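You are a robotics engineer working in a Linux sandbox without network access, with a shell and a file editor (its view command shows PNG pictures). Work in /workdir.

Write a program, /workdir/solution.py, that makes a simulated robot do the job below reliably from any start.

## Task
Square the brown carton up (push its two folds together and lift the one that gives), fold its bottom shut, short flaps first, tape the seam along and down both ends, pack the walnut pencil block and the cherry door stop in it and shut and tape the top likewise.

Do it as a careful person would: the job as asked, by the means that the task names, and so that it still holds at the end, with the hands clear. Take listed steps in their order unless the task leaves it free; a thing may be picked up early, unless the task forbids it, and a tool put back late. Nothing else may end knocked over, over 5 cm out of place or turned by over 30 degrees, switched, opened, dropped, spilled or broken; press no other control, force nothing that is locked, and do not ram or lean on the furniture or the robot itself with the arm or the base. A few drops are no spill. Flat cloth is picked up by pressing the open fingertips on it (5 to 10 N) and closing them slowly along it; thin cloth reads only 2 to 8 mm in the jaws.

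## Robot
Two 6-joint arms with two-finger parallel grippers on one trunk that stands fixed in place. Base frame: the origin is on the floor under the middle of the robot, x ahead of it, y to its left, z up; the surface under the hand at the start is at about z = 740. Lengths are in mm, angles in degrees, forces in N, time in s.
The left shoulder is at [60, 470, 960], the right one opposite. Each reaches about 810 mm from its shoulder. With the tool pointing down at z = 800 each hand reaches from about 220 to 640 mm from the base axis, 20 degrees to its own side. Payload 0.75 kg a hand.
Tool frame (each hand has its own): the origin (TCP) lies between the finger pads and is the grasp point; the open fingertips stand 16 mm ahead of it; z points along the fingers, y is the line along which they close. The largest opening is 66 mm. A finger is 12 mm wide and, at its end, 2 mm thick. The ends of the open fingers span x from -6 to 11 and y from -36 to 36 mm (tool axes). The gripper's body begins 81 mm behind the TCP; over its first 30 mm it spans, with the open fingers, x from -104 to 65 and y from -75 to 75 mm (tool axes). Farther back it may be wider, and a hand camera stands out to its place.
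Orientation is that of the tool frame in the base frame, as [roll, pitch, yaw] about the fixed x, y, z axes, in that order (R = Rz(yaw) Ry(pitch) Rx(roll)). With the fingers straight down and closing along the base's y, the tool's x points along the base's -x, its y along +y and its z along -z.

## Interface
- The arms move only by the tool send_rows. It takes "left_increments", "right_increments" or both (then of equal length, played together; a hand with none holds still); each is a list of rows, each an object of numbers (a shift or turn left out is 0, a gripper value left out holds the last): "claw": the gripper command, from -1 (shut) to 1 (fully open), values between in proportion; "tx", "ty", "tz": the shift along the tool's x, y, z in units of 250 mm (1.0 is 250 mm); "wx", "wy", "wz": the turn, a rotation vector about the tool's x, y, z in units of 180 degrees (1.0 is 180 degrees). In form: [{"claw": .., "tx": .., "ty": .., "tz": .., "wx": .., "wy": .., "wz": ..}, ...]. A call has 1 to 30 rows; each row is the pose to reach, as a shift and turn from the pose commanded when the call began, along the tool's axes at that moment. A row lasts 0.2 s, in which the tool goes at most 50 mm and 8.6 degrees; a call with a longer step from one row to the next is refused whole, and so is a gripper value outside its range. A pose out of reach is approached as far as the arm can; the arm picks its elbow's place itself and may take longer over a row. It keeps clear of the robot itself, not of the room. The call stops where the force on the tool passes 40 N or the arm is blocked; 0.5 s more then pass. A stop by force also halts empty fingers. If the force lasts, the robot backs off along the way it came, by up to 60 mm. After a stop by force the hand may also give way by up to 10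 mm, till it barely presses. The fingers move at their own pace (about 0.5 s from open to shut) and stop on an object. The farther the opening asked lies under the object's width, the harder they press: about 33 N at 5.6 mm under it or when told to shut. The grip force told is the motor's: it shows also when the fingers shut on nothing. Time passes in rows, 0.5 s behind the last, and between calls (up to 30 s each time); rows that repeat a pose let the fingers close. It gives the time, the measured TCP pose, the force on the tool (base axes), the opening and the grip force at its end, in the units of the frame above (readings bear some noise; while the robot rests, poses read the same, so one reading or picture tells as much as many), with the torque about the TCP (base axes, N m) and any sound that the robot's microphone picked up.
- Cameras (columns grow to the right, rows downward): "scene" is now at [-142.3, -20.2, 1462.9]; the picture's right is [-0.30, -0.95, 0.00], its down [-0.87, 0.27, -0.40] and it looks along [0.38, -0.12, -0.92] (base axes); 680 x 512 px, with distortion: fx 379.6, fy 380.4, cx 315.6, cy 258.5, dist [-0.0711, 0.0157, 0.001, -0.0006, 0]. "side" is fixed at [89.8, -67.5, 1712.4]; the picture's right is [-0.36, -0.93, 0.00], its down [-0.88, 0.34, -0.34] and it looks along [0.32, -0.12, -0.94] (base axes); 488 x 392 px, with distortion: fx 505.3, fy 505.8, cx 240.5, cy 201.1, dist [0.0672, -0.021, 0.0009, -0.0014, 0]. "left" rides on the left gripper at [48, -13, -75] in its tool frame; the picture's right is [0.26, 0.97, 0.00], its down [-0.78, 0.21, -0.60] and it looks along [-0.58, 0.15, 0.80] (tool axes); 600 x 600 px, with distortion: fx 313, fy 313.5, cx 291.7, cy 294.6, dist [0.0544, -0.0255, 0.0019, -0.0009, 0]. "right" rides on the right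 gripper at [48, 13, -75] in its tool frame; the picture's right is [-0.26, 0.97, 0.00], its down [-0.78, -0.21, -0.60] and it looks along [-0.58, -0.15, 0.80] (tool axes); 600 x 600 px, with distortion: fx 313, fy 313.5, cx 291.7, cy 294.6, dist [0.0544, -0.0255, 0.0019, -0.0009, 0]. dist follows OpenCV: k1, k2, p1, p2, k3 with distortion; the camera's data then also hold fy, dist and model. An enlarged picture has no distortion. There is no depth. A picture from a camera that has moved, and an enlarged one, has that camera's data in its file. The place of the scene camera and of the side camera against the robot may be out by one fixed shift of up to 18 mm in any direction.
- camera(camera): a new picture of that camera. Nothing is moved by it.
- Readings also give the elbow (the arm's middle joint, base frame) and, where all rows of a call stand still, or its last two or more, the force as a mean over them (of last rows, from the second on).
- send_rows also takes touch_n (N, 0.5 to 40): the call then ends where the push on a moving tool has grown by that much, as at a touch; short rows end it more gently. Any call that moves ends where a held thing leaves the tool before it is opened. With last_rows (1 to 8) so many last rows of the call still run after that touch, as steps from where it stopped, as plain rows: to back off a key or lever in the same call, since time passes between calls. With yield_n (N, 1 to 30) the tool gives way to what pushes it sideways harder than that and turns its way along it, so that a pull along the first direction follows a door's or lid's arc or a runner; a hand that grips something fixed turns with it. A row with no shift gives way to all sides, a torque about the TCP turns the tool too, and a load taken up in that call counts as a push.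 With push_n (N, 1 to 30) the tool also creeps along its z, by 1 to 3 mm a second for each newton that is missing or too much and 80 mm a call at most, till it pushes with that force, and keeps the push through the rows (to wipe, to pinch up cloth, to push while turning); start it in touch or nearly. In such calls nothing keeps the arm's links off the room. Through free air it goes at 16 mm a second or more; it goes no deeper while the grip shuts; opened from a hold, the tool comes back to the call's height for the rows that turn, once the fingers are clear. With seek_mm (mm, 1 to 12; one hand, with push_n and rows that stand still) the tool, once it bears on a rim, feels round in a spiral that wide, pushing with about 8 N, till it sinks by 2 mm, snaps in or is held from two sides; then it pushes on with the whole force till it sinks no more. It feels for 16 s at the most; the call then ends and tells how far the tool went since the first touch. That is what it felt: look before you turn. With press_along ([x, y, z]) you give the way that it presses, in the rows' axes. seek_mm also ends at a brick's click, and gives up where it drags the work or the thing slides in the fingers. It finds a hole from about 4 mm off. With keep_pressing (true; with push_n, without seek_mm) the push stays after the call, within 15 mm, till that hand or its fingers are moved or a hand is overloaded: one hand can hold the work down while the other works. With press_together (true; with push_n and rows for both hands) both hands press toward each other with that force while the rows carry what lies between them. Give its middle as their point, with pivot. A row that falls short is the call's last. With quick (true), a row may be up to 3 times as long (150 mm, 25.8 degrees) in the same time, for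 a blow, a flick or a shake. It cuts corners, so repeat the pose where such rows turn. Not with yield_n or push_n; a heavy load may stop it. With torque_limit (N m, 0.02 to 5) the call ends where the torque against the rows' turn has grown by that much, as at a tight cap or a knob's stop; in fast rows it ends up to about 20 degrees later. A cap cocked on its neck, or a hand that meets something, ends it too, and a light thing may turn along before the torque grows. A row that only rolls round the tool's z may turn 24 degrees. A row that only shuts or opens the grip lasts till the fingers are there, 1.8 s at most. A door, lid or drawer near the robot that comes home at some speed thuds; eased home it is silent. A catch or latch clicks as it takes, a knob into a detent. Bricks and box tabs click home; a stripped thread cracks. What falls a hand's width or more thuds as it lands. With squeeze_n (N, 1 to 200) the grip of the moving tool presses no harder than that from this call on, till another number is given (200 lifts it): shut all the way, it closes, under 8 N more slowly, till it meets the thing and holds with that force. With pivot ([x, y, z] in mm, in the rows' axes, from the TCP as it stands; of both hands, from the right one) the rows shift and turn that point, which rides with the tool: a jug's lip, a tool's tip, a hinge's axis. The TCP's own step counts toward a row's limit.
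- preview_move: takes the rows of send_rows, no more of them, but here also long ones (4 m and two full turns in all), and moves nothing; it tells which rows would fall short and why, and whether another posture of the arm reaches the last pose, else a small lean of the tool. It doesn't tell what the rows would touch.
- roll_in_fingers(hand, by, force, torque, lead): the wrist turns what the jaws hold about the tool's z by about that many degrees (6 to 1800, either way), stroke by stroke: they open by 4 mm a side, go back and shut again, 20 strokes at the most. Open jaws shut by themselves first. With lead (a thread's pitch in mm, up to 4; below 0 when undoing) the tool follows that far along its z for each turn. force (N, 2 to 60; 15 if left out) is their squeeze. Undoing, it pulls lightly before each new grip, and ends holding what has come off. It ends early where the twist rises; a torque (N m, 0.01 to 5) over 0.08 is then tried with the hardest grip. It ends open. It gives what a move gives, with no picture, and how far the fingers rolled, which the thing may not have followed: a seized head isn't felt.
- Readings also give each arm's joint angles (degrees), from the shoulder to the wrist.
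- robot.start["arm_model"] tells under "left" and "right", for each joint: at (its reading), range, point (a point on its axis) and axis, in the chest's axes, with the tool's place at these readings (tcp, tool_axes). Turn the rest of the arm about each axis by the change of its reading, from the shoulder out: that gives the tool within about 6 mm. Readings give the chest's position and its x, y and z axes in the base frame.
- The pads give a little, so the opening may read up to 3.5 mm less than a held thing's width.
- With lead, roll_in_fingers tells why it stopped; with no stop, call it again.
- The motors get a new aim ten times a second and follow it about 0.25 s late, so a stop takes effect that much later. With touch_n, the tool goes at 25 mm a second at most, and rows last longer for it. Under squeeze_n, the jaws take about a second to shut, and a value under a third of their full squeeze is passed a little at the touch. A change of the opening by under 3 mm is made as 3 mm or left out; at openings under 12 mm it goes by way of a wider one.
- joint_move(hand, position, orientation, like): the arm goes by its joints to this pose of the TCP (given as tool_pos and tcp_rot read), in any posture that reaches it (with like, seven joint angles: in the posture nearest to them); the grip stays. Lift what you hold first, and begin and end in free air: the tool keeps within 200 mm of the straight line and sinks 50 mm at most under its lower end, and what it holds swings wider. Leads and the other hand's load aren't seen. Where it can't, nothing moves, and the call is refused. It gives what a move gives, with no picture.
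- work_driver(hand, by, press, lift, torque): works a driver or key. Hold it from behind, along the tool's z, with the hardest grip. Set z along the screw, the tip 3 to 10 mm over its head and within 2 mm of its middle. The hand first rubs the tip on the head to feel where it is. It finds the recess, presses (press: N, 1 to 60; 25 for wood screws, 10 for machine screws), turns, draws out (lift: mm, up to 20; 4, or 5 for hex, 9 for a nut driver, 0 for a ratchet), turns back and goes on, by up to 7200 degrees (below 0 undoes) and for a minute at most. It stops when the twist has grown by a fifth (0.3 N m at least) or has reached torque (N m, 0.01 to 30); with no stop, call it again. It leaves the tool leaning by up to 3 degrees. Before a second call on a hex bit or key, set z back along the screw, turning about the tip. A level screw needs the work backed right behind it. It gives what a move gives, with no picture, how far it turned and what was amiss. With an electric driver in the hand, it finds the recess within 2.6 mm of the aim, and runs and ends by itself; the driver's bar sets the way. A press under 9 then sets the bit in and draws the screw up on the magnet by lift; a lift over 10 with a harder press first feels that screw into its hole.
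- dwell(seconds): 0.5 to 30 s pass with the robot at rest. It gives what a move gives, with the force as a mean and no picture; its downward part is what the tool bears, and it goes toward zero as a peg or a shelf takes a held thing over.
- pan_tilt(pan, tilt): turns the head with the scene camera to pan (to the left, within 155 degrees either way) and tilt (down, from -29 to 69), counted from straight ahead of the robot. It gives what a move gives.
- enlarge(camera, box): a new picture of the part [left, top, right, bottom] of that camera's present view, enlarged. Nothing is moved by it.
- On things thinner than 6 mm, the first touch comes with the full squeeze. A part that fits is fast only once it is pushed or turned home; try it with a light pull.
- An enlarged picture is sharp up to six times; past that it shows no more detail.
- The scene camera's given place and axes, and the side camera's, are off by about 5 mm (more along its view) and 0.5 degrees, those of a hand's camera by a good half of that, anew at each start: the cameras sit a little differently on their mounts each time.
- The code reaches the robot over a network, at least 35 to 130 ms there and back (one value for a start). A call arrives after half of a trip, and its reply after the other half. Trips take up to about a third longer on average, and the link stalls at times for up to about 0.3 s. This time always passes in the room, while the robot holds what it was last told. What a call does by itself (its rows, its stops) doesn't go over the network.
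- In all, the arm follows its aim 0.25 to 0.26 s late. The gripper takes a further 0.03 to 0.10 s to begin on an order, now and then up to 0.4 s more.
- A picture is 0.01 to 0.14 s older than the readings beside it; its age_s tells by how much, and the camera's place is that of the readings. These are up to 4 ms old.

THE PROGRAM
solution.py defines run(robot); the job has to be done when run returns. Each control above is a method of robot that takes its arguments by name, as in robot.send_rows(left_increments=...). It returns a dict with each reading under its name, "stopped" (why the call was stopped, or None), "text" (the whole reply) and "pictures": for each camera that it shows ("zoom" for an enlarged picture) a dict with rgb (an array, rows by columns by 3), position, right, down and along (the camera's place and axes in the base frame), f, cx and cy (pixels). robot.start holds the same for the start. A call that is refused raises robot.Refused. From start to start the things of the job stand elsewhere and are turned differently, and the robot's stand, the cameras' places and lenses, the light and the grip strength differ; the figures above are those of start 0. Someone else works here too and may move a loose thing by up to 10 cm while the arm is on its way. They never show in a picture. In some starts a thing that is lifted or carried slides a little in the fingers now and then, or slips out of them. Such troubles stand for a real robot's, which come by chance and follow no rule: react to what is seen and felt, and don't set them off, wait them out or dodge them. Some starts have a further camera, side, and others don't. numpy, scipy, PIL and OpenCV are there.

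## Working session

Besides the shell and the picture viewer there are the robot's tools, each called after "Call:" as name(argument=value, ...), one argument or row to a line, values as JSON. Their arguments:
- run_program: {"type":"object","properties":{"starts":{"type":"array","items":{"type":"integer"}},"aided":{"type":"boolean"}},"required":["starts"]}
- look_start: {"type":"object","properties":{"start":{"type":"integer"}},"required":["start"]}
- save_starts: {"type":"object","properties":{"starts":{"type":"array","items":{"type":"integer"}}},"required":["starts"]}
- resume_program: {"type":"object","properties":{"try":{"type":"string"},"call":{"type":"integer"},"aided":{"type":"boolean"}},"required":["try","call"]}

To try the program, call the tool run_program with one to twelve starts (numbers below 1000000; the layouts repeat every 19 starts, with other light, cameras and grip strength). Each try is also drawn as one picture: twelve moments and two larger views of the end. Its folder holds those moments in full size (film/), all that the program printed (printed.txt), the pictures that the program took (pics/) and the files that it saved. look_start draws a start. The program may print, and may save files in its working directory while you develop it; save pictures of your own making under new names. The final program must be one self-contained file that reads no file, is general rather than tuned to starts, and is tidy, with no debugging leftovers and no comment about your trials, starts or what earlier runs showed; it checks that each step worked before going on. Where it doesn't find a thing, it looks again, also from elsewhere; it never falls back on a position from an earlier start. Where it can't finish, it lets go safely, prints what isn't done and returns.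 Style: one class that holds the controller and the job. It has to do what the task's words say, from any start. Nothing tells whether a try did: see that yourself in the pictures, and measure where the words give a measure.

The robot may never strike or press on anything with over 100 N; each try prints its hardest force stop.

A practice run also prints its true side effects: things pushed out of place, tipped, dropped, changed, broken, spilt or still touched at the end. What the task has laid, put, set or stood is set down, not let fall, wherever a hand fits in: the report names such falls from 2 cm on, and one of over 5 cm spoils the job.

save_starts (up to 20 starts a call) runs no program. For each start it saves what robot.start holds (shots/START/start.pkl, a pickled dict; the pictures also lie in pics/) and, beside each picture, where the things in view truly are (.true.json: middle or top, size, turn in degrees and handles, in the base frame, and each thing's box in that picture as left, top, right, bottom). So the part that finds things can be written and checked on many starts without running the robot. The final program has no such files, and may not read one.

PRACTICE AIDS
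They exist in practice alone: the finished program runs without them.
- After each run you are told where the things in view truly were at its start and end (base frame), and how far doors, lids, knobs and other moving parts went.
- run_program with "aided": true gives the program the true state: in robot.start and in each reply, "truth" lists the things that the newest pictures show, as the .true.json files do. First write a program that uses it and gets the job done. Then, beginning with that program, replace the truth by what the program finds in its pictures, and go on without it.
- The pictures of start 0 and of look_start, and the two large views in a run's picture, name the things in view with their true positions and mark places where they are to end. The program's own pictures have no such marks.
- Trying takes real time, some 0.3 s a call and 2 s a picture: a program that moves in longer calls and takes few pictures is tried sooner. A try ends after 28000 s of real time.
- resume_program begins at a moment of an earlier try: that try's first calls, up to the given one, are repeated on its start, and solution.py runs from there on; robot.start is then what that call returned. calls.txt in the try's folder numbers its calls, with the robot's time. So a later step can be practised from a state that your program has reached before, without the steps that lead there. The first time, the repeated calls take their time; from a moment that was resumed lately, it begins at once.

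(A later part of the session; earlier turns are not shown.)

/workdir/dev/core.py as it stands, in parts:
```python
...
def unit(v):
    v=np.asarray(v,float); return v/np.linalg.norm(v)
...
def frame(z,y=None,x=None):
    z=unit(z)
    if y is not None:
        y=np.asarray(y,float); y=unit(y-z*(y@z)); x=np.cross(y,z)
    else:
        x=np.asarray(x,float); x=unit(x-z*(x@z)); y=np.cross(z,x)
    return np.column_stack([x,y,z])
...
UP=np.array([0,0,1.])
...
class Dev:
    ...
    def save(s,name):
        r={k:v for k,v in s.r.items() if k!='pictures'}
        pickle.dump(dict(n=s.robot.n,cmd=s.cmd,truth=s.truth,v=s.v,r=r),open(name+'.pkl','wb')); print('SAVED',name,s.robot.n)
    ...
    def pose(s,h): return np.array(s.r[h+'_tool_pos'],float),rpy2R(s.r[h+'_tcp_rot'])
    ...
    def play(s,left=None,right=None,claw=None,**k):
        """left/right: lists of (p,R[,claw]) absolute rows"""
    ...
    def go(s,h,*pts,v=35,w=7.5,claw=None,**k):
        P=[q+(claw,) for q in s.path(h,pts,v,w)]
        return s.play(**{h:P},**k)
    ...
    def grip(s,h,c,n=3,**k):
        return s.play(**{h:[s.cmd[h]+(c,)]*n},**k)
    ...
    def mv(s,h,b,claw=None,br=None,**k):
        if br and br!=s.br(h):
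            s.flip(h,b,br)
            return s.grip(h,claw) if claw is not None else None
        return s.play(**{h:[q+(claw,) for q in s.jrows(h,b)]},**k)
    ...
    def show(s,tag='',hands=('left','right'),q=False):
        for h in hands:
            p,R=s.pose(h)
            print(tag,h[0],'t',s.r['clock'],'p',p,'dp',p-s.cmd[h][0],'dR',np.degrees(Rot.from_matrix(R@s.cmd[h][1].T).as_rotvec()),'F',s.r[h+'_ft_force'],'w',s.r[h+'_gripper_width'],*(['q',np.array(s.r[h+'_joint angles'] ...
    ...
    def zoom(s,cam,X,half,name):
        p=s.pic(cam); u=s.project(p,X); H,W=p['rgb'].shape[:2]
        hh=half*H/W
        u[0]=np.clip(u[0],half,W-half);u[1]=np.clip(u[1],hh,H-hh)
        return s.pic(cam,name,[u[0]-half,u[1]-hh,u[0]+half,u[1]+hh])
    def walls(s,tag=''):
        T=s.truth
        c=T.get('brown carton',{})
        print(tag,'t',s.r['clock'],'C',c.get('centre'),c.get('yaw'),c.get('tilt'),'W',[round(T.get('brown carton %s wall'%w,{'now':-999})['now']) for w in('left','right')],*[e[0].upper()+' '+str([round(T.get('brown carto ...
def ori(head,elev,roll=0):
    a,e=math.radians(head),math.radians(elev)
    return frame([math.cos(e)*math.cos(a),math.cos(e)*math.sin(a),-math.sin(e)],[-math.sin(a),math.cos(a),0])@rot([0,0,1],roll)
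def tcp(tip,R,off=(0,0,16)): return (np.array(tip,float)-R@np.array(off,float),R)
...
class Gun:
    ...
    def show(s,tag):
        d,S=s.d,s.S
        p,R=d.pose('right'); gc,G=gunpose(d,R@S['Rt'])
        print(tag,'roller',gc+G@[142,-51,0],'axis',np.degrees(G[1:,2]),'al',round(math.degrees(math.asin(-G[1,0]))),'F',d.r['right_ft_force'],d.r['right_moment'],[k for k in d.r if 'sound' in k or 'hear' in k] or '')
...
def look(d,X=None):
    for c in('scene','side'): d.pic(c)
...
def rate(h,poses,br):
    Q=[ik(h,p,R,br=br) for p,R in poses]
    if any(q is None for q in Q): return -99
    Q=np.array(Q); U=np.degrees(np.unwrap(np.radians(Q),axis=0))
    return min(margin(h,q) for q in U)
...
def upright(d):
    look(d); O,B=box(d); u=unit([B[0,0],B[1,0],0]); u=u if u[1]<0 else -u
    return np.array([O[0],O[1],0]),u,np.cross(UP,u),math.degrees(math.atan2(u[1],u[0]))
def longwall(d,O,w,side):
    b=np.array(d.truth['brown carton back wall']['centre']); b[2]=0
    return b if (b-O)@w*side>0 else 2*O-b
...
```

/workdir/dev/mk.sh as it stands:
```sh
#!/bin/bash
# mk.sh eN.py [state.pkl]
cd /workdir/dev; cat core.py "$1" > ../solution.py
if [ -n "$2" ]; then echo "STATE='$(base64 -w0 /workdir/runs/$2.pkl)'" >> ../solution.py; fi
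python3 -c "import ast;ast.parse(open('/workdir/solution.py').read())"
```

Call:
resume_program(
  try="033_start15",
  call=107,
  aided=true,
)

```text
start 15: the program ran to its end; ended at 184 s after 25 calls; force stops 0; side effects: order left bottom is still touched; order back bottom is still touched; picture: runs/034_start15/film.png
truly, at the start (base frame, mm): brown carton middle [445.0, -130.0, 742.0], turned -90.0 degrees; walnut pencil block middle [553.0, 168.0, 759.0], turned -99.0 degrees; brown carton inside top [400.0, -130.0, 818.0], turned -90.0 degrees; cherry door stop middle [381.0, 168.0, 757.0], turned 78.0 degrees; brown carton left bottom flap middle [360.0, -100.0, 748.0], turned to 0.0 degrees (shut 90.0, open 0.0); brown carton front bottom flap middle [356.0, -130.0, 742.0], turned to 0.0 degrees (shut 90.0, open 0.0); brown carton left wall middle [445.0, -100.0, 748.0], turned to 2.0 degrees (shut 90.0, open 0.0); brown carton back bottom flap middle [356.0, -280.0, 751.0], turned to 0.0 degrees (shut 90.0, open 0.0); brown carton back wall middle [445.0, -280.0, 751.0], turned to 178.0 degrees (shut 90.0, open 0.0); brown carton right bottom flap middle [360.0, -310.0, 744.0], turned to -0.0 degrees (shut 90.0, open 0.0); brown carton left top flap middle [530.0, -100.0, 748.0], turned to 0.0 degrees (shut 90.0, open 0.0); brown carton front top flap middle [534.0, -130.0, 742.0], turned to 0.0 degrees (shut 90.0, open 0.0); brown carton right wall middle [445.0, -310.0, 744.0], turned to 2.0 degrees (shut 90.0, open 0.0); brown carton back top flap middle [534.0, -280.0, 751.0], turned to 0.0 degrees (shut 90.0, open 0.0); red tape gun middle [465.0, -480.0, 769.0], turned 0.0 degrees; carton leaflet middle [745.0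, -130.0, 873.0], turned -90.0 degrees
truly, at the end (base frame, mm): brown carton middle [377.0, -259.0, 867.0], turned -91.0 degrees; walnut pencil block middle [553.0, 168.0, 759.0], turned -99.0 degrees; cherry door stop middle [385.0, 168.0, 757.0], turned 80.0 degrees; brown carton left bottom flap middle [440.0, -107.0, 951.0], turned to 3.4 degrees (shut 90.0, open 0.0); brown carton back bottom flap middle [498.0, -165.0, 955.0], turned to -0.4 degrees (shut 90.0, open 0.0); brown carton left wall middle [439.0, -106.0, 867.0], turned to 130.6 degrees (shut 90.0, open 0.0); brown carton back wall middle [497.0, -165.0, 866.0], turned to 49.4 degrees (shut 90.0, open 0.0); brown carton right bottom flap middle [436.0, -318.0, 952.0], turned to -0.0 degrees (shut 90.0, open 0.0); brown carton front bottom flap middle [378.0, -259.0, 956.0], turned to 0.2 degrees (shut 90.0, open 0.0); brown carton right wall middle [436.0, -318.0, 867.0], turned to 130.6 degrees (shut 90.0, open 0.0); brown carton left top flap middle [438.0, -105.0, 782.0], turned to -1.2 degrees (shut 90.0, open 0.0); brown carton back top flap middle [495.0, -165.0, 778.0], turned to 2.8 degrees (shut 90.0, open 0.0); brown carton right top flap middle [435.0, -318.0, 782.0], turned to 0.0 degrees (shut 90.0, open 0.0); brown carton front top flap middle [376.0, -259.0, 778.0], turned to -1.1 degrees (shut 90.0, open 0.0); carton leaflet middle [745.0, -130.0, 873.0], turned -90.0 degrees; red tape gun middle [465.0, -480.0, 769.0], turned 0.0 degrees
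truly, parts that move: brown carton left bottom flap turns from 90 (shut) to 0 (open) degrees: 0 at the start, 0 to 12.1 on the way, 3.4 at the end; brown carton front bottom flap turns from 90 (shut) to 0 (open) degrees: 0 at the start, 0 to 0.2 on the way, 0.2 at the end; brown carton left wall turns from 90 (shut) to 0 (open) degrees: 2 at the start, 2 to 130.6 on the way, 130.6 at the end; brown carton back bottom flap turns from 90 (shut) to 0 (open) degrees: 0 at the start, -4.7 to 0.9 on the way, -0.4 at the end; brown carton back wall turns from 90 (shut) to 0 (open) degrees: 178 at the start, 49.4 to 178 on the way, 49.4 at the end; brown carton right bottom flap turns from 90 (shut) to 0 (open) degrees: -0 at the start, -0 to -0 on the way, -0 at the end; brown carton left top flap turns from 90 (shut) to 0 (open) degrees: 0 at the start, -1.2 to 0 on the way, -1.2 at the end; brown carton front top flap turns from 90 (shut) to 0 (open) degrees: 0 at the start, -1.1 to 1.4 on the way, -1.1 at the end
[ -3.7   3.4 -10.9]
bent 30 t 177.3 C [338.0, -189.0, 867.0] -89.0 90 W [102, 102] B [12, 0, 0, 0] T [-1, 0, 1, 1]
[-4.6, 7.7, 0.3] [12.5  7.4 -0.7] [-0.5, -1.7, 4.9]
bent 45 t 179.6 C [353.0, -222.0, 866.0] -91.0 90 W [114, 114] B [12, 0, 0, -3] T [-1, 0, 0, 1]
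[-5.8, 9.8, 0.1] [ 9.7  5.6 -0.4] [2.2, -3.7, 6.5]
bent 60 t 181.7 C [362.0, -241.0, 866.0] -91.0 90 W [122, 122] B [12, 0, 0, -5] T [-1, 0, 0, 1]
[-8.2, 11.1, 0.9] [ 5.9  2.9 -0.2] [4.5, -2.6, 7.2]
bent 75 t 183.9 C [377.0, -259.0, 867.0] -91.0 90 W [131, 131] B [3, 0, 0, 0] T [-1, 0, -1, 3]
[-5.7, 5.7, -0.1] [ 3.6  0.  -0.8] [2.2, -3.3, 7.2]
```

```bash
cd /workdir/dev; cat >> core.py <<'E'
def pinchfold(d,tops,zh=912.5):
    O,u,w,hd=upright(d); T=d.truth; l=np.array(T['brown carton left wall']['centre']); l[2]=zh
    if (l-O)@u>0: l[:2]=2*O[:2]-l[:2]
    b=longwall(d,O,w,1); a=unit(b-O); n=np.cross(UP,a); H=l-n*1.7+a*18; g=math.radians(8)
    def at(phi,r=42):
        f=math.radians(phi); D=-math.sin(f)*n+math.cos(f)*UP; N=math.cos(f)*n+math.sin(f)*UP
        return tcp(H+r*D+1.7*N,frame(-D*math.cos(g)+a*math.sin(g),x=-a))
    P=[at(0,100),at(0),at(25),at(50)]; br=max((1,-1),key=lambda v:rate('right',P,v)); print('pinchfold',br,rate('right',P,br))
    d.mv('right',P[0],claw=1,br=br); d.go('right',at(0,85)); e=d.pose('right')[0]-d.cmd['right'][0]
    f=lambda *x:(at(*x)[0]-e,at(*x)[1])
    d.go('right',f(0),v=12); d.grip('right',-1,n=4); d.show('pinched',['right']); last=0
    for top in tops:
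        d.play(right=[(f(x)[0]-UP*3,f(x)[1]) for x in np.arange(last,top+1,3)]); last=top; look(d); d.walls(top); d.show('',['right']); print(d.r['right_moment'])
    d.zoom('scene',O+UP*920,100,'pf')
    d.grip('right',0.6); d.go('right',f(last-12,60),f(last-12,115),v=10); look(d); d.walls('rest')
E
cat > e19.py <<'E'
def run(robot):
    d=Dev(robot); O,u,w,hd=upright(d)
    d.mv('left',tcp([330,250,1000],ori(-70,45)))
    d.go('right',d.cmd['right'][0]+UP*8); d.go('right',d.cmd['right'][0]+[-22,-25,0],v=10); d.go('right',d.cmd['right'][0]-UP*7); d.grip('right',.5); d.go('right',d.cmd['right'][0]+[0,-40,70]); look(d); d.walls(); d.save('stand')
    if d.truth['brown carton']['centre'][0]>330: d.truth['brown carton left wall']['centre'][1]-=30
    pinchfold(d,(12,24,39,54)); d.save('pre')
E
./mk.sh e19.py 033_start15/held; sed -i 's/    O,u,w,hd=upright(d); T=d.truth; l=/    O,u,w,hd=upright(d); T=d.truth; l=/' core.py; python3 dry.py 15 pinchf
```

```text
dry ok
pinchfold 1 29.14101823766748
```

```bash
cd /workdir; ls; ls dev; wc -l dev/*.py; cat dev/e19.py; cat dev/mk.sh
```

```text
dev
pics
runs
shots
solution.py
start0
core.py
dry.py
e1.py
e10.py
e11.py
e12.py
e13.py
e14.py
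e15.py
e16.py
e17.py
e18.py
e19.py
e2.py
e3.py
e4.py
e5.py
e6.py
e7.py
e8.py
e9.py
fitk.py
lay.py
m.sh
mk.sh
mont.py
rect.py
toolview.py
  384 dev/core.py
   42 dev/dry.py
   22 dev/e1.py
   17 dev/e10.py
   54 dev/e11.py
   16 dev/e12.py
   17 dev/e13.py
   29 dev/e14.py
    7 dev/e15.py
    6 dev/e16.py
    4 dev/e17.py
   12 dev/e18.py
    6 dev/e19.py
   22 dev/e2.py
   11 dev/e3.py
   11 dev/e4.py
    9 dev/e5.py
   26 dev/e6.py
   44 dev/e7.py
   25 dev/e8.py
   30 dev/e9.py
   10 dev/fitk.py
   14 dev/lay.py
   13 dev/mont.py
   23 dev/rect.py
   21 dev/toolview.py
  875 total
def run(robot):
    d=Dev(robot); O,u,w,hd=upright(d)
    d.mv('left',tcp([330,250,1000],ori(-70,45)))
    d.go('right',d.cmd['right'][0]+UP*8); d.go('right',d.cmd['right'][0]+[-22,-25,0],v=10); d.go('right',d.cmd['right'][0]-UP*7); d.grip('right',.5); d.go('right',d.cmd['right'][0]+[0,-40,70]); look(d); d.walls(); d.save('stand')
    if d.truth['brown carton']['centre'][0]>330: d.truth['brown carton left wall']['centre'][1]-=30
    pinchfold(d,(12,24,39,54)); d.save('pre')
#!/bin/bash
# mk.sh eN.py [state.pkl]
cd /workdir/dev; cat core.py "$1" > ../solution.py
if [ -n "$2" ]; then echo "STATE='$(base64 -w0 /workdir/runs/$2.pkl)'" >> ../solution.py; fi
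python3 -c "import ast;ast.parse(open('/workdir/solution.py').read())"
```

```bash
cd /workdir; cat dev/core.py
```

```text
import math, json, pickle
import numpy as np
import cv2
from PIL import Image
from scipy.spatial.transform import Rotation as Rot, Slerp

def unit(v):
    v=np.asarray(v,float); return v/np.linalg.norm(v)
def rpy2R(a): return Rot.from_euler('xyz',a,degrees=True).as_matrix()
def R2rpy(R): return Rot.from_matrix(R).as_euler('xyz',degrees=True)
def rot(axis,deg): return Rot.from_rotvec(unit(axis)*math.radians(deg)).as_matrix()
def frame(z,y=None,x=None):
    z=unit(z)
    if y is not None:
        y=np.asarray(y,float); y=unit(y-z*(y@z)); x=np.cross(y,z)
    else:
        x=np.asarray(x,float); x=unit(x-z*(x@z)); y=np.cross(z,x)
    return np.column_stack([x,y,z])
DOWN=frame([0,0,-1],[0,1,0])
UP=np.array([0,0,1.])
np.set_printoptions(precision=1,suppress=True,linewidth=200)

STATE=None
PREVIEW=False
class Count:
    def __init__(s,robot,n): s.__dict__.update(_r=robot,n=n)
    def __getattr__(s,k):
        f=getattr(s._r,k)
        if k in('start','Refused'): return f
        def g(**a):
            s.__dict__['n']+=1
            return f(**a)
        return g
class Dev:
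    def __init__(s,robot):
        s.robot=Count(robot,0); s.r=robot.start; s.truth={}
        s.cmd={}; s.v={}
        if STATE:
            import base64
            st=pickle.loads(base64.b64decode(STATE)); s.robot.__dict__['n']=st.pop('n'); s.__dict__.update(st)
            s.note(robot.start)
        else:
            s.note(robot.start)
            for h in('left','right'): s.cmd[h]=s.pose(h)
    def save(s,name):
        r={k:v for k,v in s.r.items() if k!='pictures'}
        pickle.dump(dict(n=s.robot.n,cmd=s.cmd,truth=s.truth,v=s.v,r=r),open(name+'.pkl','wb')); print('SAVED',name,s.robot.n)
    def note(s,r):
        if 'left_tool_pos' in r: s.r=r
        for o in r.get('truth',[]) or []: s.truth[o['name']]=o
        return r
    def pose(s,h): return np.array(s.r[h+'_tool_pos'],float),rpy2R(s.r[h+'_tcp_rot'])
    def jm(s,h,p,R,**k):
        r=s.note(s.robot.joint_move(hand=h,position=[float(v) for v in p],orientation=[float(v) for v in R2rpy(R)],**k))
        s.cmd[h]=(np.array(p,float),R)
        if r['stopped']: print('JM stop',r['stopped']); s.cmd[h]=s.pose(h)
        return r
    def play(s,left=None,right=None,claw=None,**k):
        """left/right: lists of (p,R[,claw]) absolute rows"""
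        paths={h:v for h,v in(('left',left),('right',right)) if v}
        n=max(len(v) for v in paths.values())
        for h in paths:
            if not s.check(h,paths[h]): raise RuntimeError('limit')
        for h in paths: paths[h]=list(paths[h])+[paths[h][-1]]*(n-len(paths[h]))
        for i in range(0,n,30):
            a={}
            for h,v in paths.items():
                p0,R0=s.cmd[h]; rows=[]
                for q in v[i:i+30]:
                    t=R0.T@(q[0]-p0)/250; w=Rot.from_matrix(R0.T@q[1]).as_rotvec()/math.pi
                    row=dict(tx=t[0],ty=t[1],tz=t[2],wx=w[0],wy=w[1],wz=w[2])
                    if len(q)>2 and q[2] is not None: row['claw']=q[2]
                    rows.append({a_:float(b) for a_,b in row.items()})
                a[h+'_increments']=rows
            if PREVIEW:
                t=s.robot.preview_move(**a)['text']
                if t and t!=s.v.get('oktext'): print('PREVIEW',t[:300])
                if t and 'oktext' not in s.v: s.v['oktext']=t
            r=s.note(s.robot.send_rows(**a,**k))
            if not r['stopped'] and 'push_n' not in k and 'yield_n' not in k:
                for h,v in paths.items():
                    q=v[min(i+29,n-1)]
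                    open('log.jsonl','a').write(json.dumps(dict(h=h,p=list(map(float,q[0])),R=q[1].tolist(),q=joints(r,h).tolist(),F=r[h+'_ft_force'],M=r[h+'_moment']))+'\n')
            if r['stopped']:
                print('STOP',r['stopped'][:90])
                for h in SH: s.cmd[h]=s.pose(h)
                return r
            for h,v in paths.items(): s.cmd[h]=(np.array(v[min(i+29,n-1)][0],float),v[min(i+29,n-1)][1])
        return r
    def line(s,a,b,v=35,w=7.5,n=None):
        d=np.linalg.norm(np.asarray(b[0])-a[0]); rv=Rot.from_matrix(a[1].T@b[1]).as_rotvec()
        n=n or max(1,math.ceil(d/v),math.ceil(math.degrees(np.linalg.norm(rv))/w))
        return [(a[0]+(np.asarray(b[0])-a[0])*t,a[1]@Rot.from_rotvec(rv*t).as_matrix()) for t in np.arange(1,n+1)/n]
    def path(s,h,pts,v=35,w=7.5):
        out=[];a=s.cmd[h]
        for b in pts:
            if not isinstance(b,tuple): b=(b,a[1])
            b=(np.array(b[0],float),b[1])
            out+=s.line(a,b,v,w); a=b
        return out
    def go(s,h,*pts,v=35,w=7.5,claw=None,**k):
        P=[q+(claw,) for q in s.path(h,pts,v,w)]
        return s.play(**{h:P},**k)
    def go2(s,L,Rr,v=35,w=7.5,claw=None,**k):
        if not isinstance(L,tuple): L=(L,s.cmd['left'][1])
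        if not isinstance(Rr,tuple): Rr=(Rr,s.cmd['right'][1])
        n=max(len(s.line(s.cmd['left'],L,v,w)),len(s.line(s.cmd['right'],Rr,v,w)))
        return s.play(left=[q+(claw,) for q in s.line(s.cmd['left'],L,n=n)],right=[q+(claw,) for q in s.line(s.cmd['right'],Rr,n=n)],**k)
    def grip(s,h,c,n=3,**k):
        return s.play(**{h:[s.cmd[h]+(c,)]*n},**k)
    def pic(s,cam,name=None,box=None):
        r=s.robot.camera(camera=cam) if box is None else s.robot.enlarge(camera=cam,box=[int(b) for b in box])
        s.note(r)
        p=list(r['pictures'].values())[0]
        if name:
            Image.fromarray(p['rgb']).save(name+'.png')
            json.dump(dict({k:(v.tolist() if hasattr(v,'tolist') else v) for k,v in p.items() if k!='rgb'},truth=r.get('truth'),read={k:v for k,v in s.r.items() if k.startswith(('left_','right_'))}),open(name+'.json','w'))
        return p
    def sync(s,h): s.flip(h,s.cmd[h],s.br(h))
    def br(s,h): return 1 if joints(s.r,h)[4]>0 else -1
    def flip(s,h,b,br):
        q=ik(h,*b,br=br)
        if q is None or margin(h,q)<2: raise RuntimeError('unreachable %s %s %s'%(h,b[0],q))
        s.jm(h,*b,like=[float(v) for v in np.insert(q,2,0)])
        if s.br(h)!=br: raise RuntimeError('branch')
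    def check(s,h,rows):
        for r_ in rows:
            q=ik(h,r_[0],r_[1],br=s.br(h))
            if q is None or margin(h,q)<2: print('LIMIT',h,r_[0],q); return False
            if plate(hand_pts(h,r_[0],r_[1],0))<8: print('PLATE',h,r_[0],plate(hand_pts(h,r_[0],r_[1],0))); return False
        return True
    def jrows(s,h,b,v=40,w=7.5):
        qa=ik(h,*s.cmd[h],br=s.br(h)); qb=ik(h,*b,br=s.br(h))
        if qb is None or margin(h,qb)<2: raise RuntimeError('unreachable %s %s %s'%(h,b[0],qb))
        n=1
        while True:
            rows=[fk(h,qa+(qb-qa)*t)[:2] for t in np.arange(n+1)/n]
            if all(np.linalg.norm(y[0]-x[0])<v and np.degrees(Rot.from_matrix(x[1].T@y[1]).magnitude())<w for x,y in zip(rows,rows[1:])) and np.abs(qb-qa).max()/n<12: return rows[1:]
            n+=1
    def mv(s,h,b,claw=None,br=None,**k):
        if br and br!=s.br(h):
            s.flip(h,b,br)
            return s.grip(h,claw) if claw is not None else None
        return s.play(**{h:[q+(claw,) for q in s.jrows(h,b)]},**k)
    def mv2(s,L,Rr,claw=None,br=None,**k):
        for h,b in(('left',L),('right',Rr)):
            w=br
            if isinstance(br,list):
                P=[b]+[x[h=='right'] for x in br]; w=max((1,-1),key=lambda v:min(rate(h,P,v),25)+3*(v==s.br(h))); print('branch',h,w,round(rate(h,P,w)))
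            if w and w!=s.br(h): s.flip(h,b,w)
        return s.play(left=[q+(claw,) for q in s.jrows('left',L)],right=[q+(claw,) for q in s.jrows('right',Rr)],**k)
    def tip(s,h,off=(2.5,0,16)):
        p,R=s.pose(h); return p+R@np.array(off,float)
    def show(s,tag='',hands=('left','right'),q=False):
        for h in hands:
            p,R=s.pose(h)
            print(tag,h[0],'t',s.r['clock'],'p',p,'dp',p-s.cmd[h][0],'dR',np.degrees(Rot.from_matrix(R@s.cmd[h][1].T).as_rotvec()),'F',s.r[h+'_ft_force'],'w',s.r[h+'_gripper_width'],*(['q',np.array(s.r[h+'_joint angles'])[[0,1,3,4,5,6]].round()] if q else []))
    def project(s,p,X):
        d=np.asarray(X,float)-p['position']; z=d@p['along']
        return np.array([p['cx']+p['f']*(d@p['right'])/z,p['cy']+p['f']*(d@p['down'])/z])
    def zoom(s,cam,X,half,name):
        p=s.pic(cam); u=s.project(p,X); H,W=p['rgb'].shape[:2]
        hh=half*H/W
        u[0]=np.clip(u[0],half,W-half);u[1]=np.clip(u[1],hh,H-hh)
        return s.pic(cam,name,[u[0]-half,u[1]-hh,u[0]+half,u[1]+hh])
    def walls(s,tag=''):
        T=s.truth
        c=T.get('brown carton',{})
        print(tag,'t',s.r['clock'],'C',c.get('centre'),c.get('yaw'),c.get('tilt'),'W',[round(T.get('brown carton %s wall'%w,{'now':-999})['now']) for w in('left','right')],*[e[0].upper()+' '+str([round(T.get('brown carton %s %s flap'%(w,e),{'now':-999})['now']) for w in('left','right','front','back')]) for e in('bottom','top')])
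def ori(head,elev,roll=0):
    a,e=math.radians(head),math.radians(elev)
    return frame([math.cos(e)*math.cos(a),math.cos(e)*math.sin(a),-math.sin(e)],[-math.sin(a),math.cos(a),0])@rot([0,0,1],roll)
def tcp(tip,R,off=(0,0,16)): return (np.array(tip,float)-R@np.array(off,float),R)
def camR(h):
    sg=1 if h=='right' else -1
    Rc=np.column_stack([[-0.26*sg,0.97,0],[-0.78,-0.21*sg,-0.6],[-0.58,-0.15*sg,0.8]]); U,_,V=np.linalg.svd(Rc)
    return U@V,np.array([48,13*sg,-75.])
def peek(d,h,target,R,dist,name,half=60,ray=(0.1,0,1)):
    Rc,pc=camR(h)
    p=np.array(target,float)-R@(pc+unit(ray)*dist)
    d.jm(h,p+[0,0,40],R); d.go(h,p); d.show(name,[h]); return d.zoom(h,target,half,name)
def claw(w): return float(np.clip(w/33-1,-1,1))
def floor(d,h,tip,R,off,z0=752,thr=2.5):
    """lower until the reading stops following; returns the read tip height"""
    for z in np.arange(z0,725,-3.):
        d.go(h,tcp([tip[0],tip[1],z],R,off)); p,Rm=d.pose(h)
        if d.r[h+'_ft_force'][2]>7: break
    return (p+Rm@np.array(off,float))[2]
def Ry(a): c,s=math.cos(a),math.sin(a); return np.array([[c,0,s],[0,1,0],[-s,0,c]])
def Rz(a): c,s=math.cos(a),math.sin(a); return np.array([[c,-s,0],[s,c,0],[0,0,1]])
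def Rx(a): c,s=math.cos(a),math.sin(a); return np.array([[1,0,0],[0,c,-s],[0,s,c]])
SH={'left':np.array([60,470,960.]),'right':np.array([60,-470,960.])}
MIR={'left':np.array([-1,1,1,-1,1,-1.]),'right':np.ones(6)}
TOOL=np.array([[0,0,1],[0,1,0],[-1,0,0.]])
def fk(h,q):
    a=np.radians(np.asarray(q,float)*MIR[h]); S=SH[h]
    R1=Rz(a[0]); R2=R1@Ry(a[1]); E=S+R2@[60,0,300]; R3=R2@Ry(a[2]-math.pi/2); W=E+R3@[300,0,0]
    R4=R3@Rx(a[3]); R5=R4@Ry(a[4]); R6=R5@Rx(a[5]); P=W+R6@[200,0,0]
    ax=np.array([UP,R1[:,1],R1[:,1],R3[:,0],R4[:,1],R5[:,0]])*MIR[h][:,None]; pt=np.array([S,S,E,W,W,W])
    J=np.vstack([np.cross(ax,P-pt).T,ax.T])
    return P,R6@TOOL,J,pt
def ik(h,p,R,near=None,br=1):
    W=np.asarray(p,float)-200*R[:,2]-SH[h]; a0=math.atan2(W[1],W[0]); r=math.hypot(W[0],W[1]); D=math.hypot(r,W[2]); L=math.hypot(60,300)
    if D>L+299.5 or D<60: return None
    up=math.atan2(r,W[2])-math.acos((L*L+D*D-300**2)/(2*L*D)); a1=up-math.atan2(60,300)
    a2=(math.atan2(r-L*math.sin(up),W[2]-L*math.cos(up))-a1+1)%(2*math.pi)-1
    M=(Rz(a0)@Ry(a1+a2-math.pi/2)).T@R@TOOL.T
    b=math.acos(np.clip(M[0,0],-1,1)); out=[]
    for sg in(1,-1):
        out.append(np.degrees([a0,a1,a2,math.atan2(sg*M[1,0],-sg*M[2,0]),sg*b,math.atan2(sg*M[0,1],sg*M[0,2])])*MIR[h])
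    return out[br<0] if near is None else min(out,key=lambda q:np.abs(q-near)[3:].sum())
def joints(r,h): return np.array(r[h+'_joint angles'])[[0,1,3,4,5,6]]
KQ=np.array([95,400,200,40,90,25.])
def give(h,p,R,F,near):
    """pose to command so that the tool at (p,R) pushes with F"""
    q=ik(h,p,R,near); J=fk(h,q)[2]
    P,Rn,_,_=fk(h,q+np.degrees(J[:3].T@np.asarray(F,float)/1000/KQ))
    return P,Rn
LO=np.array([-175,-104,2,-175,-105,-175.]);HI=np.array([175,70,178,175,126,175.])
def margin(h,q): return min((q-LO).min(),(HI-q).min(),abs(q[4])-5)
def gunpose(d,prior):
    from scipy.optimize import least_squares
    g=d.truth['red tape gun']; c=np.array(g['centre']); v=c-np.array(g['handles'][0])
    def f(w):
        G=Rot.from_rotvec(w).as_matrix()@prior
        yw=(math.degrees(math.atan2(G[1,0],G[0,0]))-g['yaw']+180)%360-180
        return np.r_[G@[94,17,0]-v,2*(math.degrees(math.acos(np.clip(G[2,2],-1,1)))-g['tilt']),2*yw*math.hypot(G[0,0],G[1,0]),3*w]
    G=Rot.from_rotvec(least_squares(f,np.zeros(3)).x).as_matrix()@prior
    return c,G
class Gun:
    def __init__(s,d): s.d=d; s.S=d.v
    def fit(s):
        d,S=s.d,s.S
        p,R=d.pose('right'); gc,G=gunpose(d,R@S['Rt']); p,R=d.cmd['right']
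        S['Rt']=R.T@G; S['nose']=R.T@(gc+G@[142,-51,0]-p)
    def show(s,tag):
        d,S=s.d,s.S
        p,R=d.pose('right'); gc,G=gunpose(d,R@S['Rt'])
        print(tag,'roller',gc+G@[142,-51,0],'axis',np.degrees(G[1:,2]),'al',round(math.degrees(math.asin(-G[1,0]))),'F',d.r['right_ft_force'],d.r['right_moment'],[k for k in d.r if 'sound' in k or 'hear' in k] or '')
    def at(s,X,al):
        Gw=rot(UP,s.S.get('yaw',0))@rot([1,0,0],-al)@np.column_stack([[0,0,-1],[0,-1,0],[-1,0,0]]); R=Gw@s.S['Rt'].T
        return (np.array(X,float)-R@s.S['nose'],R)
def cframe(d):
    c=np.array(d.truth['brown carton']['centre']); a=math.radians(d.truth['brown carton']['yaw']); u=np.array([math.cos(a),math.sin(a),0]); c[2]=0
    w=np.array([-u[1],u[0],0]); return (lambda s,t,z:c+(s-105)*u+t*w+z*UP),u,math.degrees(a)
def ang(d,n): return d.truth['brown carton '+n]['now']
def boxpts(x,y,z,n=(2,2,2)):
    return np.array([[a,b,c] for a in np.linspace(*x,n[0]) for b in np.linspace(*y,n[1]) for c in np.linspace(*z,n[2])])
def hand_local(h,w):
    sg=1 if h=='right' else -1; P=[]
    for f in np.linspace(0,1,5):
        for s_ in(1,-1):
            P+=[[x,s_*(w/2+y),16-65*f] for x in(-6-24*f,11+19*f*f) for y in(6*f,2+25*f)]
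    P=[np.array(P),boxpts((-20,20),(-77,77),(-100,-76),(2,7,2)),boxpts((-120,-65),(-25,25),(-137,-93),(3,3,2)),boxpts((40,65),(13*sg-12,13*sg+12),(-98,-75)),boxpts((-60,30),(-25,25),(-200,-110),(3,2,4))]
    return np.vstack(P)
def hand_pts(h,p,R,w): return hand_local(h,w)@R.T+p
def plate(P): return np.hypot(np.maximum(P[:,0]-185,0),np.maximum(P[:,2]-833,0)).min()
def box(d):
    """true frame of the tube: middle of the walls, columns = along (left->right), axis (bottom->top), front->back"""
    T=d.truth; l,r,b=[T['brown carton %s wall'%k] for k in('left','right','back')]
    u=unit(np.array(r['centre'])-l['centre']); w=-unit(l['axis']); w=unit(w-u*(w@u))
    return (np.array(l['centre'])+r['centre'])/2,np.column_stack([u,w,np.cross(u,w)])
def look(d,X=None):
    for c in('scene','side'): d.pic(c)
def turn(d,O,u,F,zend,xend,t0=0,gam=34,W=66,sgn=1):
    u=unit([u[0],u[1],0]); w=np.cross(UP,u); g=math.radians(gam); m=(sgn*w-UP)/math.sqrt(2)
    def hand(h,O,phi,gap,F=0):
        s=1 if h=='left' else -1; z=s*u*math.cos(g)+m*math.sin(g); R=frame(z,x=m); Q=rot(u,-sgn*phi)
        p,R=tcp(O-s*u*(108.5+gap),Q@R,(11,0,16) if False else (-6,0,16))
        return give(h,p,R,s*u*F,ik(h,p,R,br=-1)) if F else (p,R)
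    O=np.array(O,float); E=np.array([xend,O[1],zend])
    d.mv2(hand('left',O+[0,0,90],0,45),hand('right',O+[0,0,90],0,45),claw=claw(W),br=-1)
    d.go2(hand('left',O,0,22),hand('right',O,0,22),v=20)
    e={h:d.pose(h)[0]-d.cmd[h][0] for h in SH}; print('err',e)
    def both(O,phi,gap,F=0): return [(p-e[h]*[1,0,1],R) for h in SH for p,R in [hand(h,O,phi,gap,F)]]
    d.go2(*both(O,0,0),v=5); d.go2(*both(O,0,0,F),v=5); d.show('clamp')
    top=np.array([(O[0]+xend)/2,O[1],905.])
    way=[(O+(top-O)*f,phi) for f,phi in((.25,0),(.5,6),(.75,18),(1,35),(1,55))]+[(top+(E-top)*f,phi) for f,phi in((.2,70),(.45,82),(.6,90))]
    for i,(X,phi) in enumerate(way):
        d.go2(*both(X,phi,0,F),v=12,w=4)
        if i in(0,4,7): look(d); print(phi,*box(d)[0:1],box(d)[1][:,1]*100,ang(d,'left wall'),d.r['left_ft_force'],d.r['right_ft_force'])
    d.go2(*both(E,90,0,F),v=5); look(d); print('down',box(d)[0],box(d)[1][:,1]*100); d.show()
    d.go2(*both(E,90,0,2),v=3); d.go2(*both(E,90,25),v=5); d.go2(*both(E+[0,0,60],90,70),v=20)
    look(d); print('free',box(d)[0],box(d)[1][:,1]*100); d.walls()

def rate(h,poses,br):
    Q=[ik(h,p,R,br=br) for p,R in poses]
    if any(q is None for q in Q): return -99
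    Q=np.array(Q); U=np.degrees(np.unwrap(np.radians(Q),axis=0))
    return min(margin(h,q) for q in U)
def standup(d,end,goal,zfin):
    """pinch the upper flap at the near mouth, hang the tube, stand it at goal"""
    look(d); O,B=box(d); u=unit([B[0,0],B[1,0],0]); w=np.cross(UP,u)
    zt=740+155; edge=O-w*(126 if end=='bottom' else 126); edge[2]=zt
    def R(b,u=u,g=22):
        w=np.cross(UP,u); b,g=math.radians(b),math.radians(g)
        return frame((w*math.cos(b)-UP*math.sin(b))*math.cos(g)-u*math.sin(g),-(w*math.sin(b)+UP*math.cos(b)))
    d.mv('right',tcp(edge-w*30+UP*50,R(22)),claw=1,br=1)
    d.go('right',tcp(edge-w*22+UP*6,R(22)),v=15); e=d.pose('right')[0]-d.cmd['right'][0]
    d.go('right',tcp(edge+w*34-UP*4-e,R(22)),v=10); d.show('in',['right'])
    p0=d.cmd['right'][0]
    d.play(right=[(p0+UP*10*f,R(22),1-2*f) for f in np.linspace(0.15,1,7)]+[(p0+UP*10,R(22),-1)]*2); d.show('shut',['right']); look(d); d.walls()
    if d.r['right_gripper_width']<1: raise RuntimeError('miss')
    g=np.array([goal[0],goal[1],0.]); U=np.array([0,-1.,0]); tip=d.cmd['right'][0]+16*R(22)[:,2]
    d.go('right',tcp([g[0]-60,(tip[1]+g[1])/2,985],R(50,unit(u+U))),tcp(g+[40,0,1005],R(75,U)),tcp(g+[77,0,995],R(90,U)),v=15,w=4); look(d); print('hang',box(d)[0],box(d)[1][:,1]*100); d.walls()
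    dz=np.clip(box(d)[0][2]-zfin,0,40)
    d.go('right',d.cmd['right'][0]-UP*(dz+10),v=6); look(d); print('down',box(d)[0],box(d)[1][:,1]*100); d.show('',['right']); d.walls()
    if end=='bottom':
        b=np.array(d.truth['brown carton back wall']['centre']); L=ori(-80,35)
        at=lambda y,z=885:tcp([b[0]-108,b[1]+108+y,z],L,(-6,0,16))
        d.mv('left',at(120,950),claw=-1); d.go('left',at(95),v=20); d.go('left',at(-45),v=8); look(d); d.walls('pushed')
        d.go('left',at(40),v=8); d.go('left',at(100,970)); look(d); d.walls('left off')
    d.grip('right',0.3); d.go('right',d.cmd['right'][0]+[0,-45,55],v=15); look(d); print('free',box(d)[0],box(d)[1]*100); d.walls()
def shortflaps(d,end,zh,tops):
    look(d); O,B=box(d); u=unit([B[0,0],B[1,0],0]); u=u if u[1]<0 else -u; hd=math.degrees(math.atan2(u[1],u[0]))
    def at(h,phi,r=50,gap=0):
        n=-u if h=='left' else u; a=math.radians(phi); D=-math.sin(a)*n+math.cos(a)*UP; N=math.cos(a)*n+math.sin(a)*UP
        R=ori(hd+(0 if h=='left' else 180),float(np.interp(phi,[90,140],[45,62])))
        off=min([(-6,0,16),(11,0,16)],key=lambda o:(R@o)@N)
        return tcp(np.array([O[0],O[1],zh])+105*n+r*D+(3.4+gap)*N,R,off)
    d.mv2(at('left',0,90,70),at('right',0,90,70),claw=claw(54),br=[(at('left',f),at('right',f)) for f in(0,45,90,120,150)]); d.go2(at('left',0,50,20),at('right',0,50,20),v=15)
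    e={h:d.pose(h)[0]-d.cmd[h][0] for h in SH}; print(e)
    def sweep(ph,gap=0):
        d.play(**{h:[(p-e[h],R) for f in ph for p,R in[at(h,f,np.interp(f,[90,140],[50,42]),gap)]] for h in SH})
    d.go2(*[(p-e[h],R) for h in SH for p,R in[at(h,0)]],v=6); last=0
    for top in tops:
        sweep(np.arange(last,top+1,5)); look(d); d.walls('bent %d'%top); print(d.r['left_ft_force'],d.r['right_ft_force'],d.pose('left')[0]-d.cmd['left'][0]-e['left'],d.pose('right')[0]-d.cmd['right'][0]-e['right']); d.zoom('scene',[O[0],O[1],920],90,'s%d'%top)
        if abs(ang(d,'left wall')-90)>30: raise RuntimeError('collapsed')
        last=max(0,top-70); sweep(np.arange(top,last-1,-5)); look(d); d.walls('rest')
    d.go2(d.cmd['left'][0]-u*50+UP*70,d.cmd['right'][0]+u*50+UP*70)

def corners(d,rhos,z=885):
    look(d); O,B=box(d); T=d.truth; a=unit(np.array(T['brown carton back wall']['centre'])-O)
    D=105*B[:,0]+75*a; D=unit([D[0],D[1],0]); D=D if D[1]<0 else -D; hd=math.degrees(math.atan2(D[1],D[0])); O[2]=z
    def at(r,dz=0): return tcp(O-r*D+dz*UP,ori(hd,32),(-6,0,16)),tcp(O+r*D+dz*UP,ori(hd+180,32),(-6,0,16))
    d.mv2(*at(215,90),claw=claw(42),br=[at(175),at(130),at(85)]); d.go2(*at(175),v=20); d.show()
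    for r in rhos: d.go2(*at(r),v=6); look(d); d.walls(r)
    d.go2(*at(170),v=6); d.go2(*at(215,90)); look(d); d.walls('rest')
def boxes(h,w):
    sg=1 if h=='right' else -1; B=[('rail',(-20,20),(-77,77),(-100,-76)),('d405',(-120,-65),(-25,25),(-137,-93)),('cube',(40,65),(13*sg-12,13*sg+12),(-98,-75)),('body',(-60,30),(-25,25),(-230,-100))]
    for f in(1/3,2/3,1):
        for s_ in(1,-1): B.append(('fing',(-6-20*f,11+14*f*f),tuple(sorted((s_*w/2,s_*(w/2+2+20*f)))),(16-65*f,16-65*(f-1/3))))
    return B
def cloud(B,step=12):
    return [(b[0],boxpts(*b[1:],[int((v[1]-v[0])/step)+2 for v in b[1:]])) for b in B]
def gap(A,pa,Ra,B,pb,Rb):
    best=(999,'')
    for na,P in cloud(A):
        Q=(P@Ra.T+pa-pb)@Rb
        for b in B:
            lo,hi=np.array(b[1:]).T; D=np.linalg.norm(np.maximum(np.maximum(lo-Q,Q-hi),0),axis=1).min()
            if D<best[0]: best=(round(D),na+'-'+b[0])
    return best
def hands_gap(L,Rr,wl=0,wr=0): return gap(boxes('left',wl),*L,boxes('right',wr),*Rr)
def upright(d):
    look(d); O,B=box(d); u=unit([B[0,0],B[1,0],0]); u=u if u[1]<0 else -u
    return np.array([O[0],O[1],0]),u,np.cross(UP,u),math.degrees(math.atan2(u[1],u[0]))
def longwall(d,O,w,side):
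    b=np.array(d.truth['brown carton back wall']['centre']); b[2]=0
    return b if (b-O)@w*side>0 else 2*O-b
def pinch(d,h,X,u,g=25):
    s=1 if h=='left' else -1; g=math.radians(g); z=-UP*math.cos(g)+s*u*math.sin(g)
    R=frame(z,x=s*u); a=tcp(X-z*75,R); b=tcp(X,R)
    br=max((1,-1),key=lambda v:rate(h,[a,b],v)); print('pinch',h,br,rate(h,[a,b],br))
    d.mv(h,a,claw=1,br=br); d.go(h,tcp(X-z*45,R),v=15); e=d.pose(h)[0]-d.cmd[h][0]; d.go(h,(b[0]-e,R),v=12); d.grip(h,-1,n=4); d.show('pinched',[h])
def shortpose(h,H,n,phi,r,gap=0,skew=0,elev=None):
    a=math.radians(phi); D=-math.sin(a)*n+math.cos(a)*UP; N=math.cos(a)*n+math.sin(a)*UP
    R=ori(math.degrees(math.atan2(-n[1],-n[0]))+skew,elev or float(np.interp(phi,[90,140],[45,62])))
    return tcp(H+r*D+(3.4+gap)*N,R,min([(-6,0,16),(11,0,16)],key=lambda o:(R@o)@N))
def pinchfold(d,tops,zh=912.5):
    O,u,w,hd=upright(d); T=d.truth; l=np.array(T['brown carton left wall']['centre']); l[2]=zh
    if (l-O)@u>0: l[:2]=2*O[:2]-l[:2]
    b=longwall(d,O,w,1); a=unit(b-O); n=np.cross(UP,a); H=l-n*1.7+a*18; g=math.radians(8)
    def at(phi,r=42):
        f=math.radians(phi); D=-math.sin(f)*n+math.cos(f)*UP; N=math.cos(f)*n+math.sin(f)*UP
        return tcp(H+r*D+1.7*N,frame(-D*math.cos(g)+a*math.sin(g),x=-a))
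    P=[at(0,100),at(0),at(25),at(50)]; br=max((1,-1),key=lambda v:rate('right',P,v)); print('pinchfold',br,rate('right',P,br))
    d.mv('right',P[0],claw=1,br=br); d.go('right',at(0,85)); e=d.pose('right')[0]-d.cmd['right'][0]
    f=lambda *x:(at(*x)[0]-e,at(*x)[1])
    d.go('right',f(0),v=12); d.grip('right',-1,n=4); d.show('pinched',['right']); last=0
    for top in tops:
        d.play(right=[(f(x)[0]-UP*3,f(x)[1]) for x in np.arange(last,top+1,3)]); last=top; look(d); d.walls(top); d.show('',['right']); print(d.r['right_moment'])
    d.zoom('scene',O+UP*920,100,'pf')
    d.grip('right',0.6); d.go('right',f(last-12,60),f(last-12,115),v=10); look(d); d.walls('rest')
```

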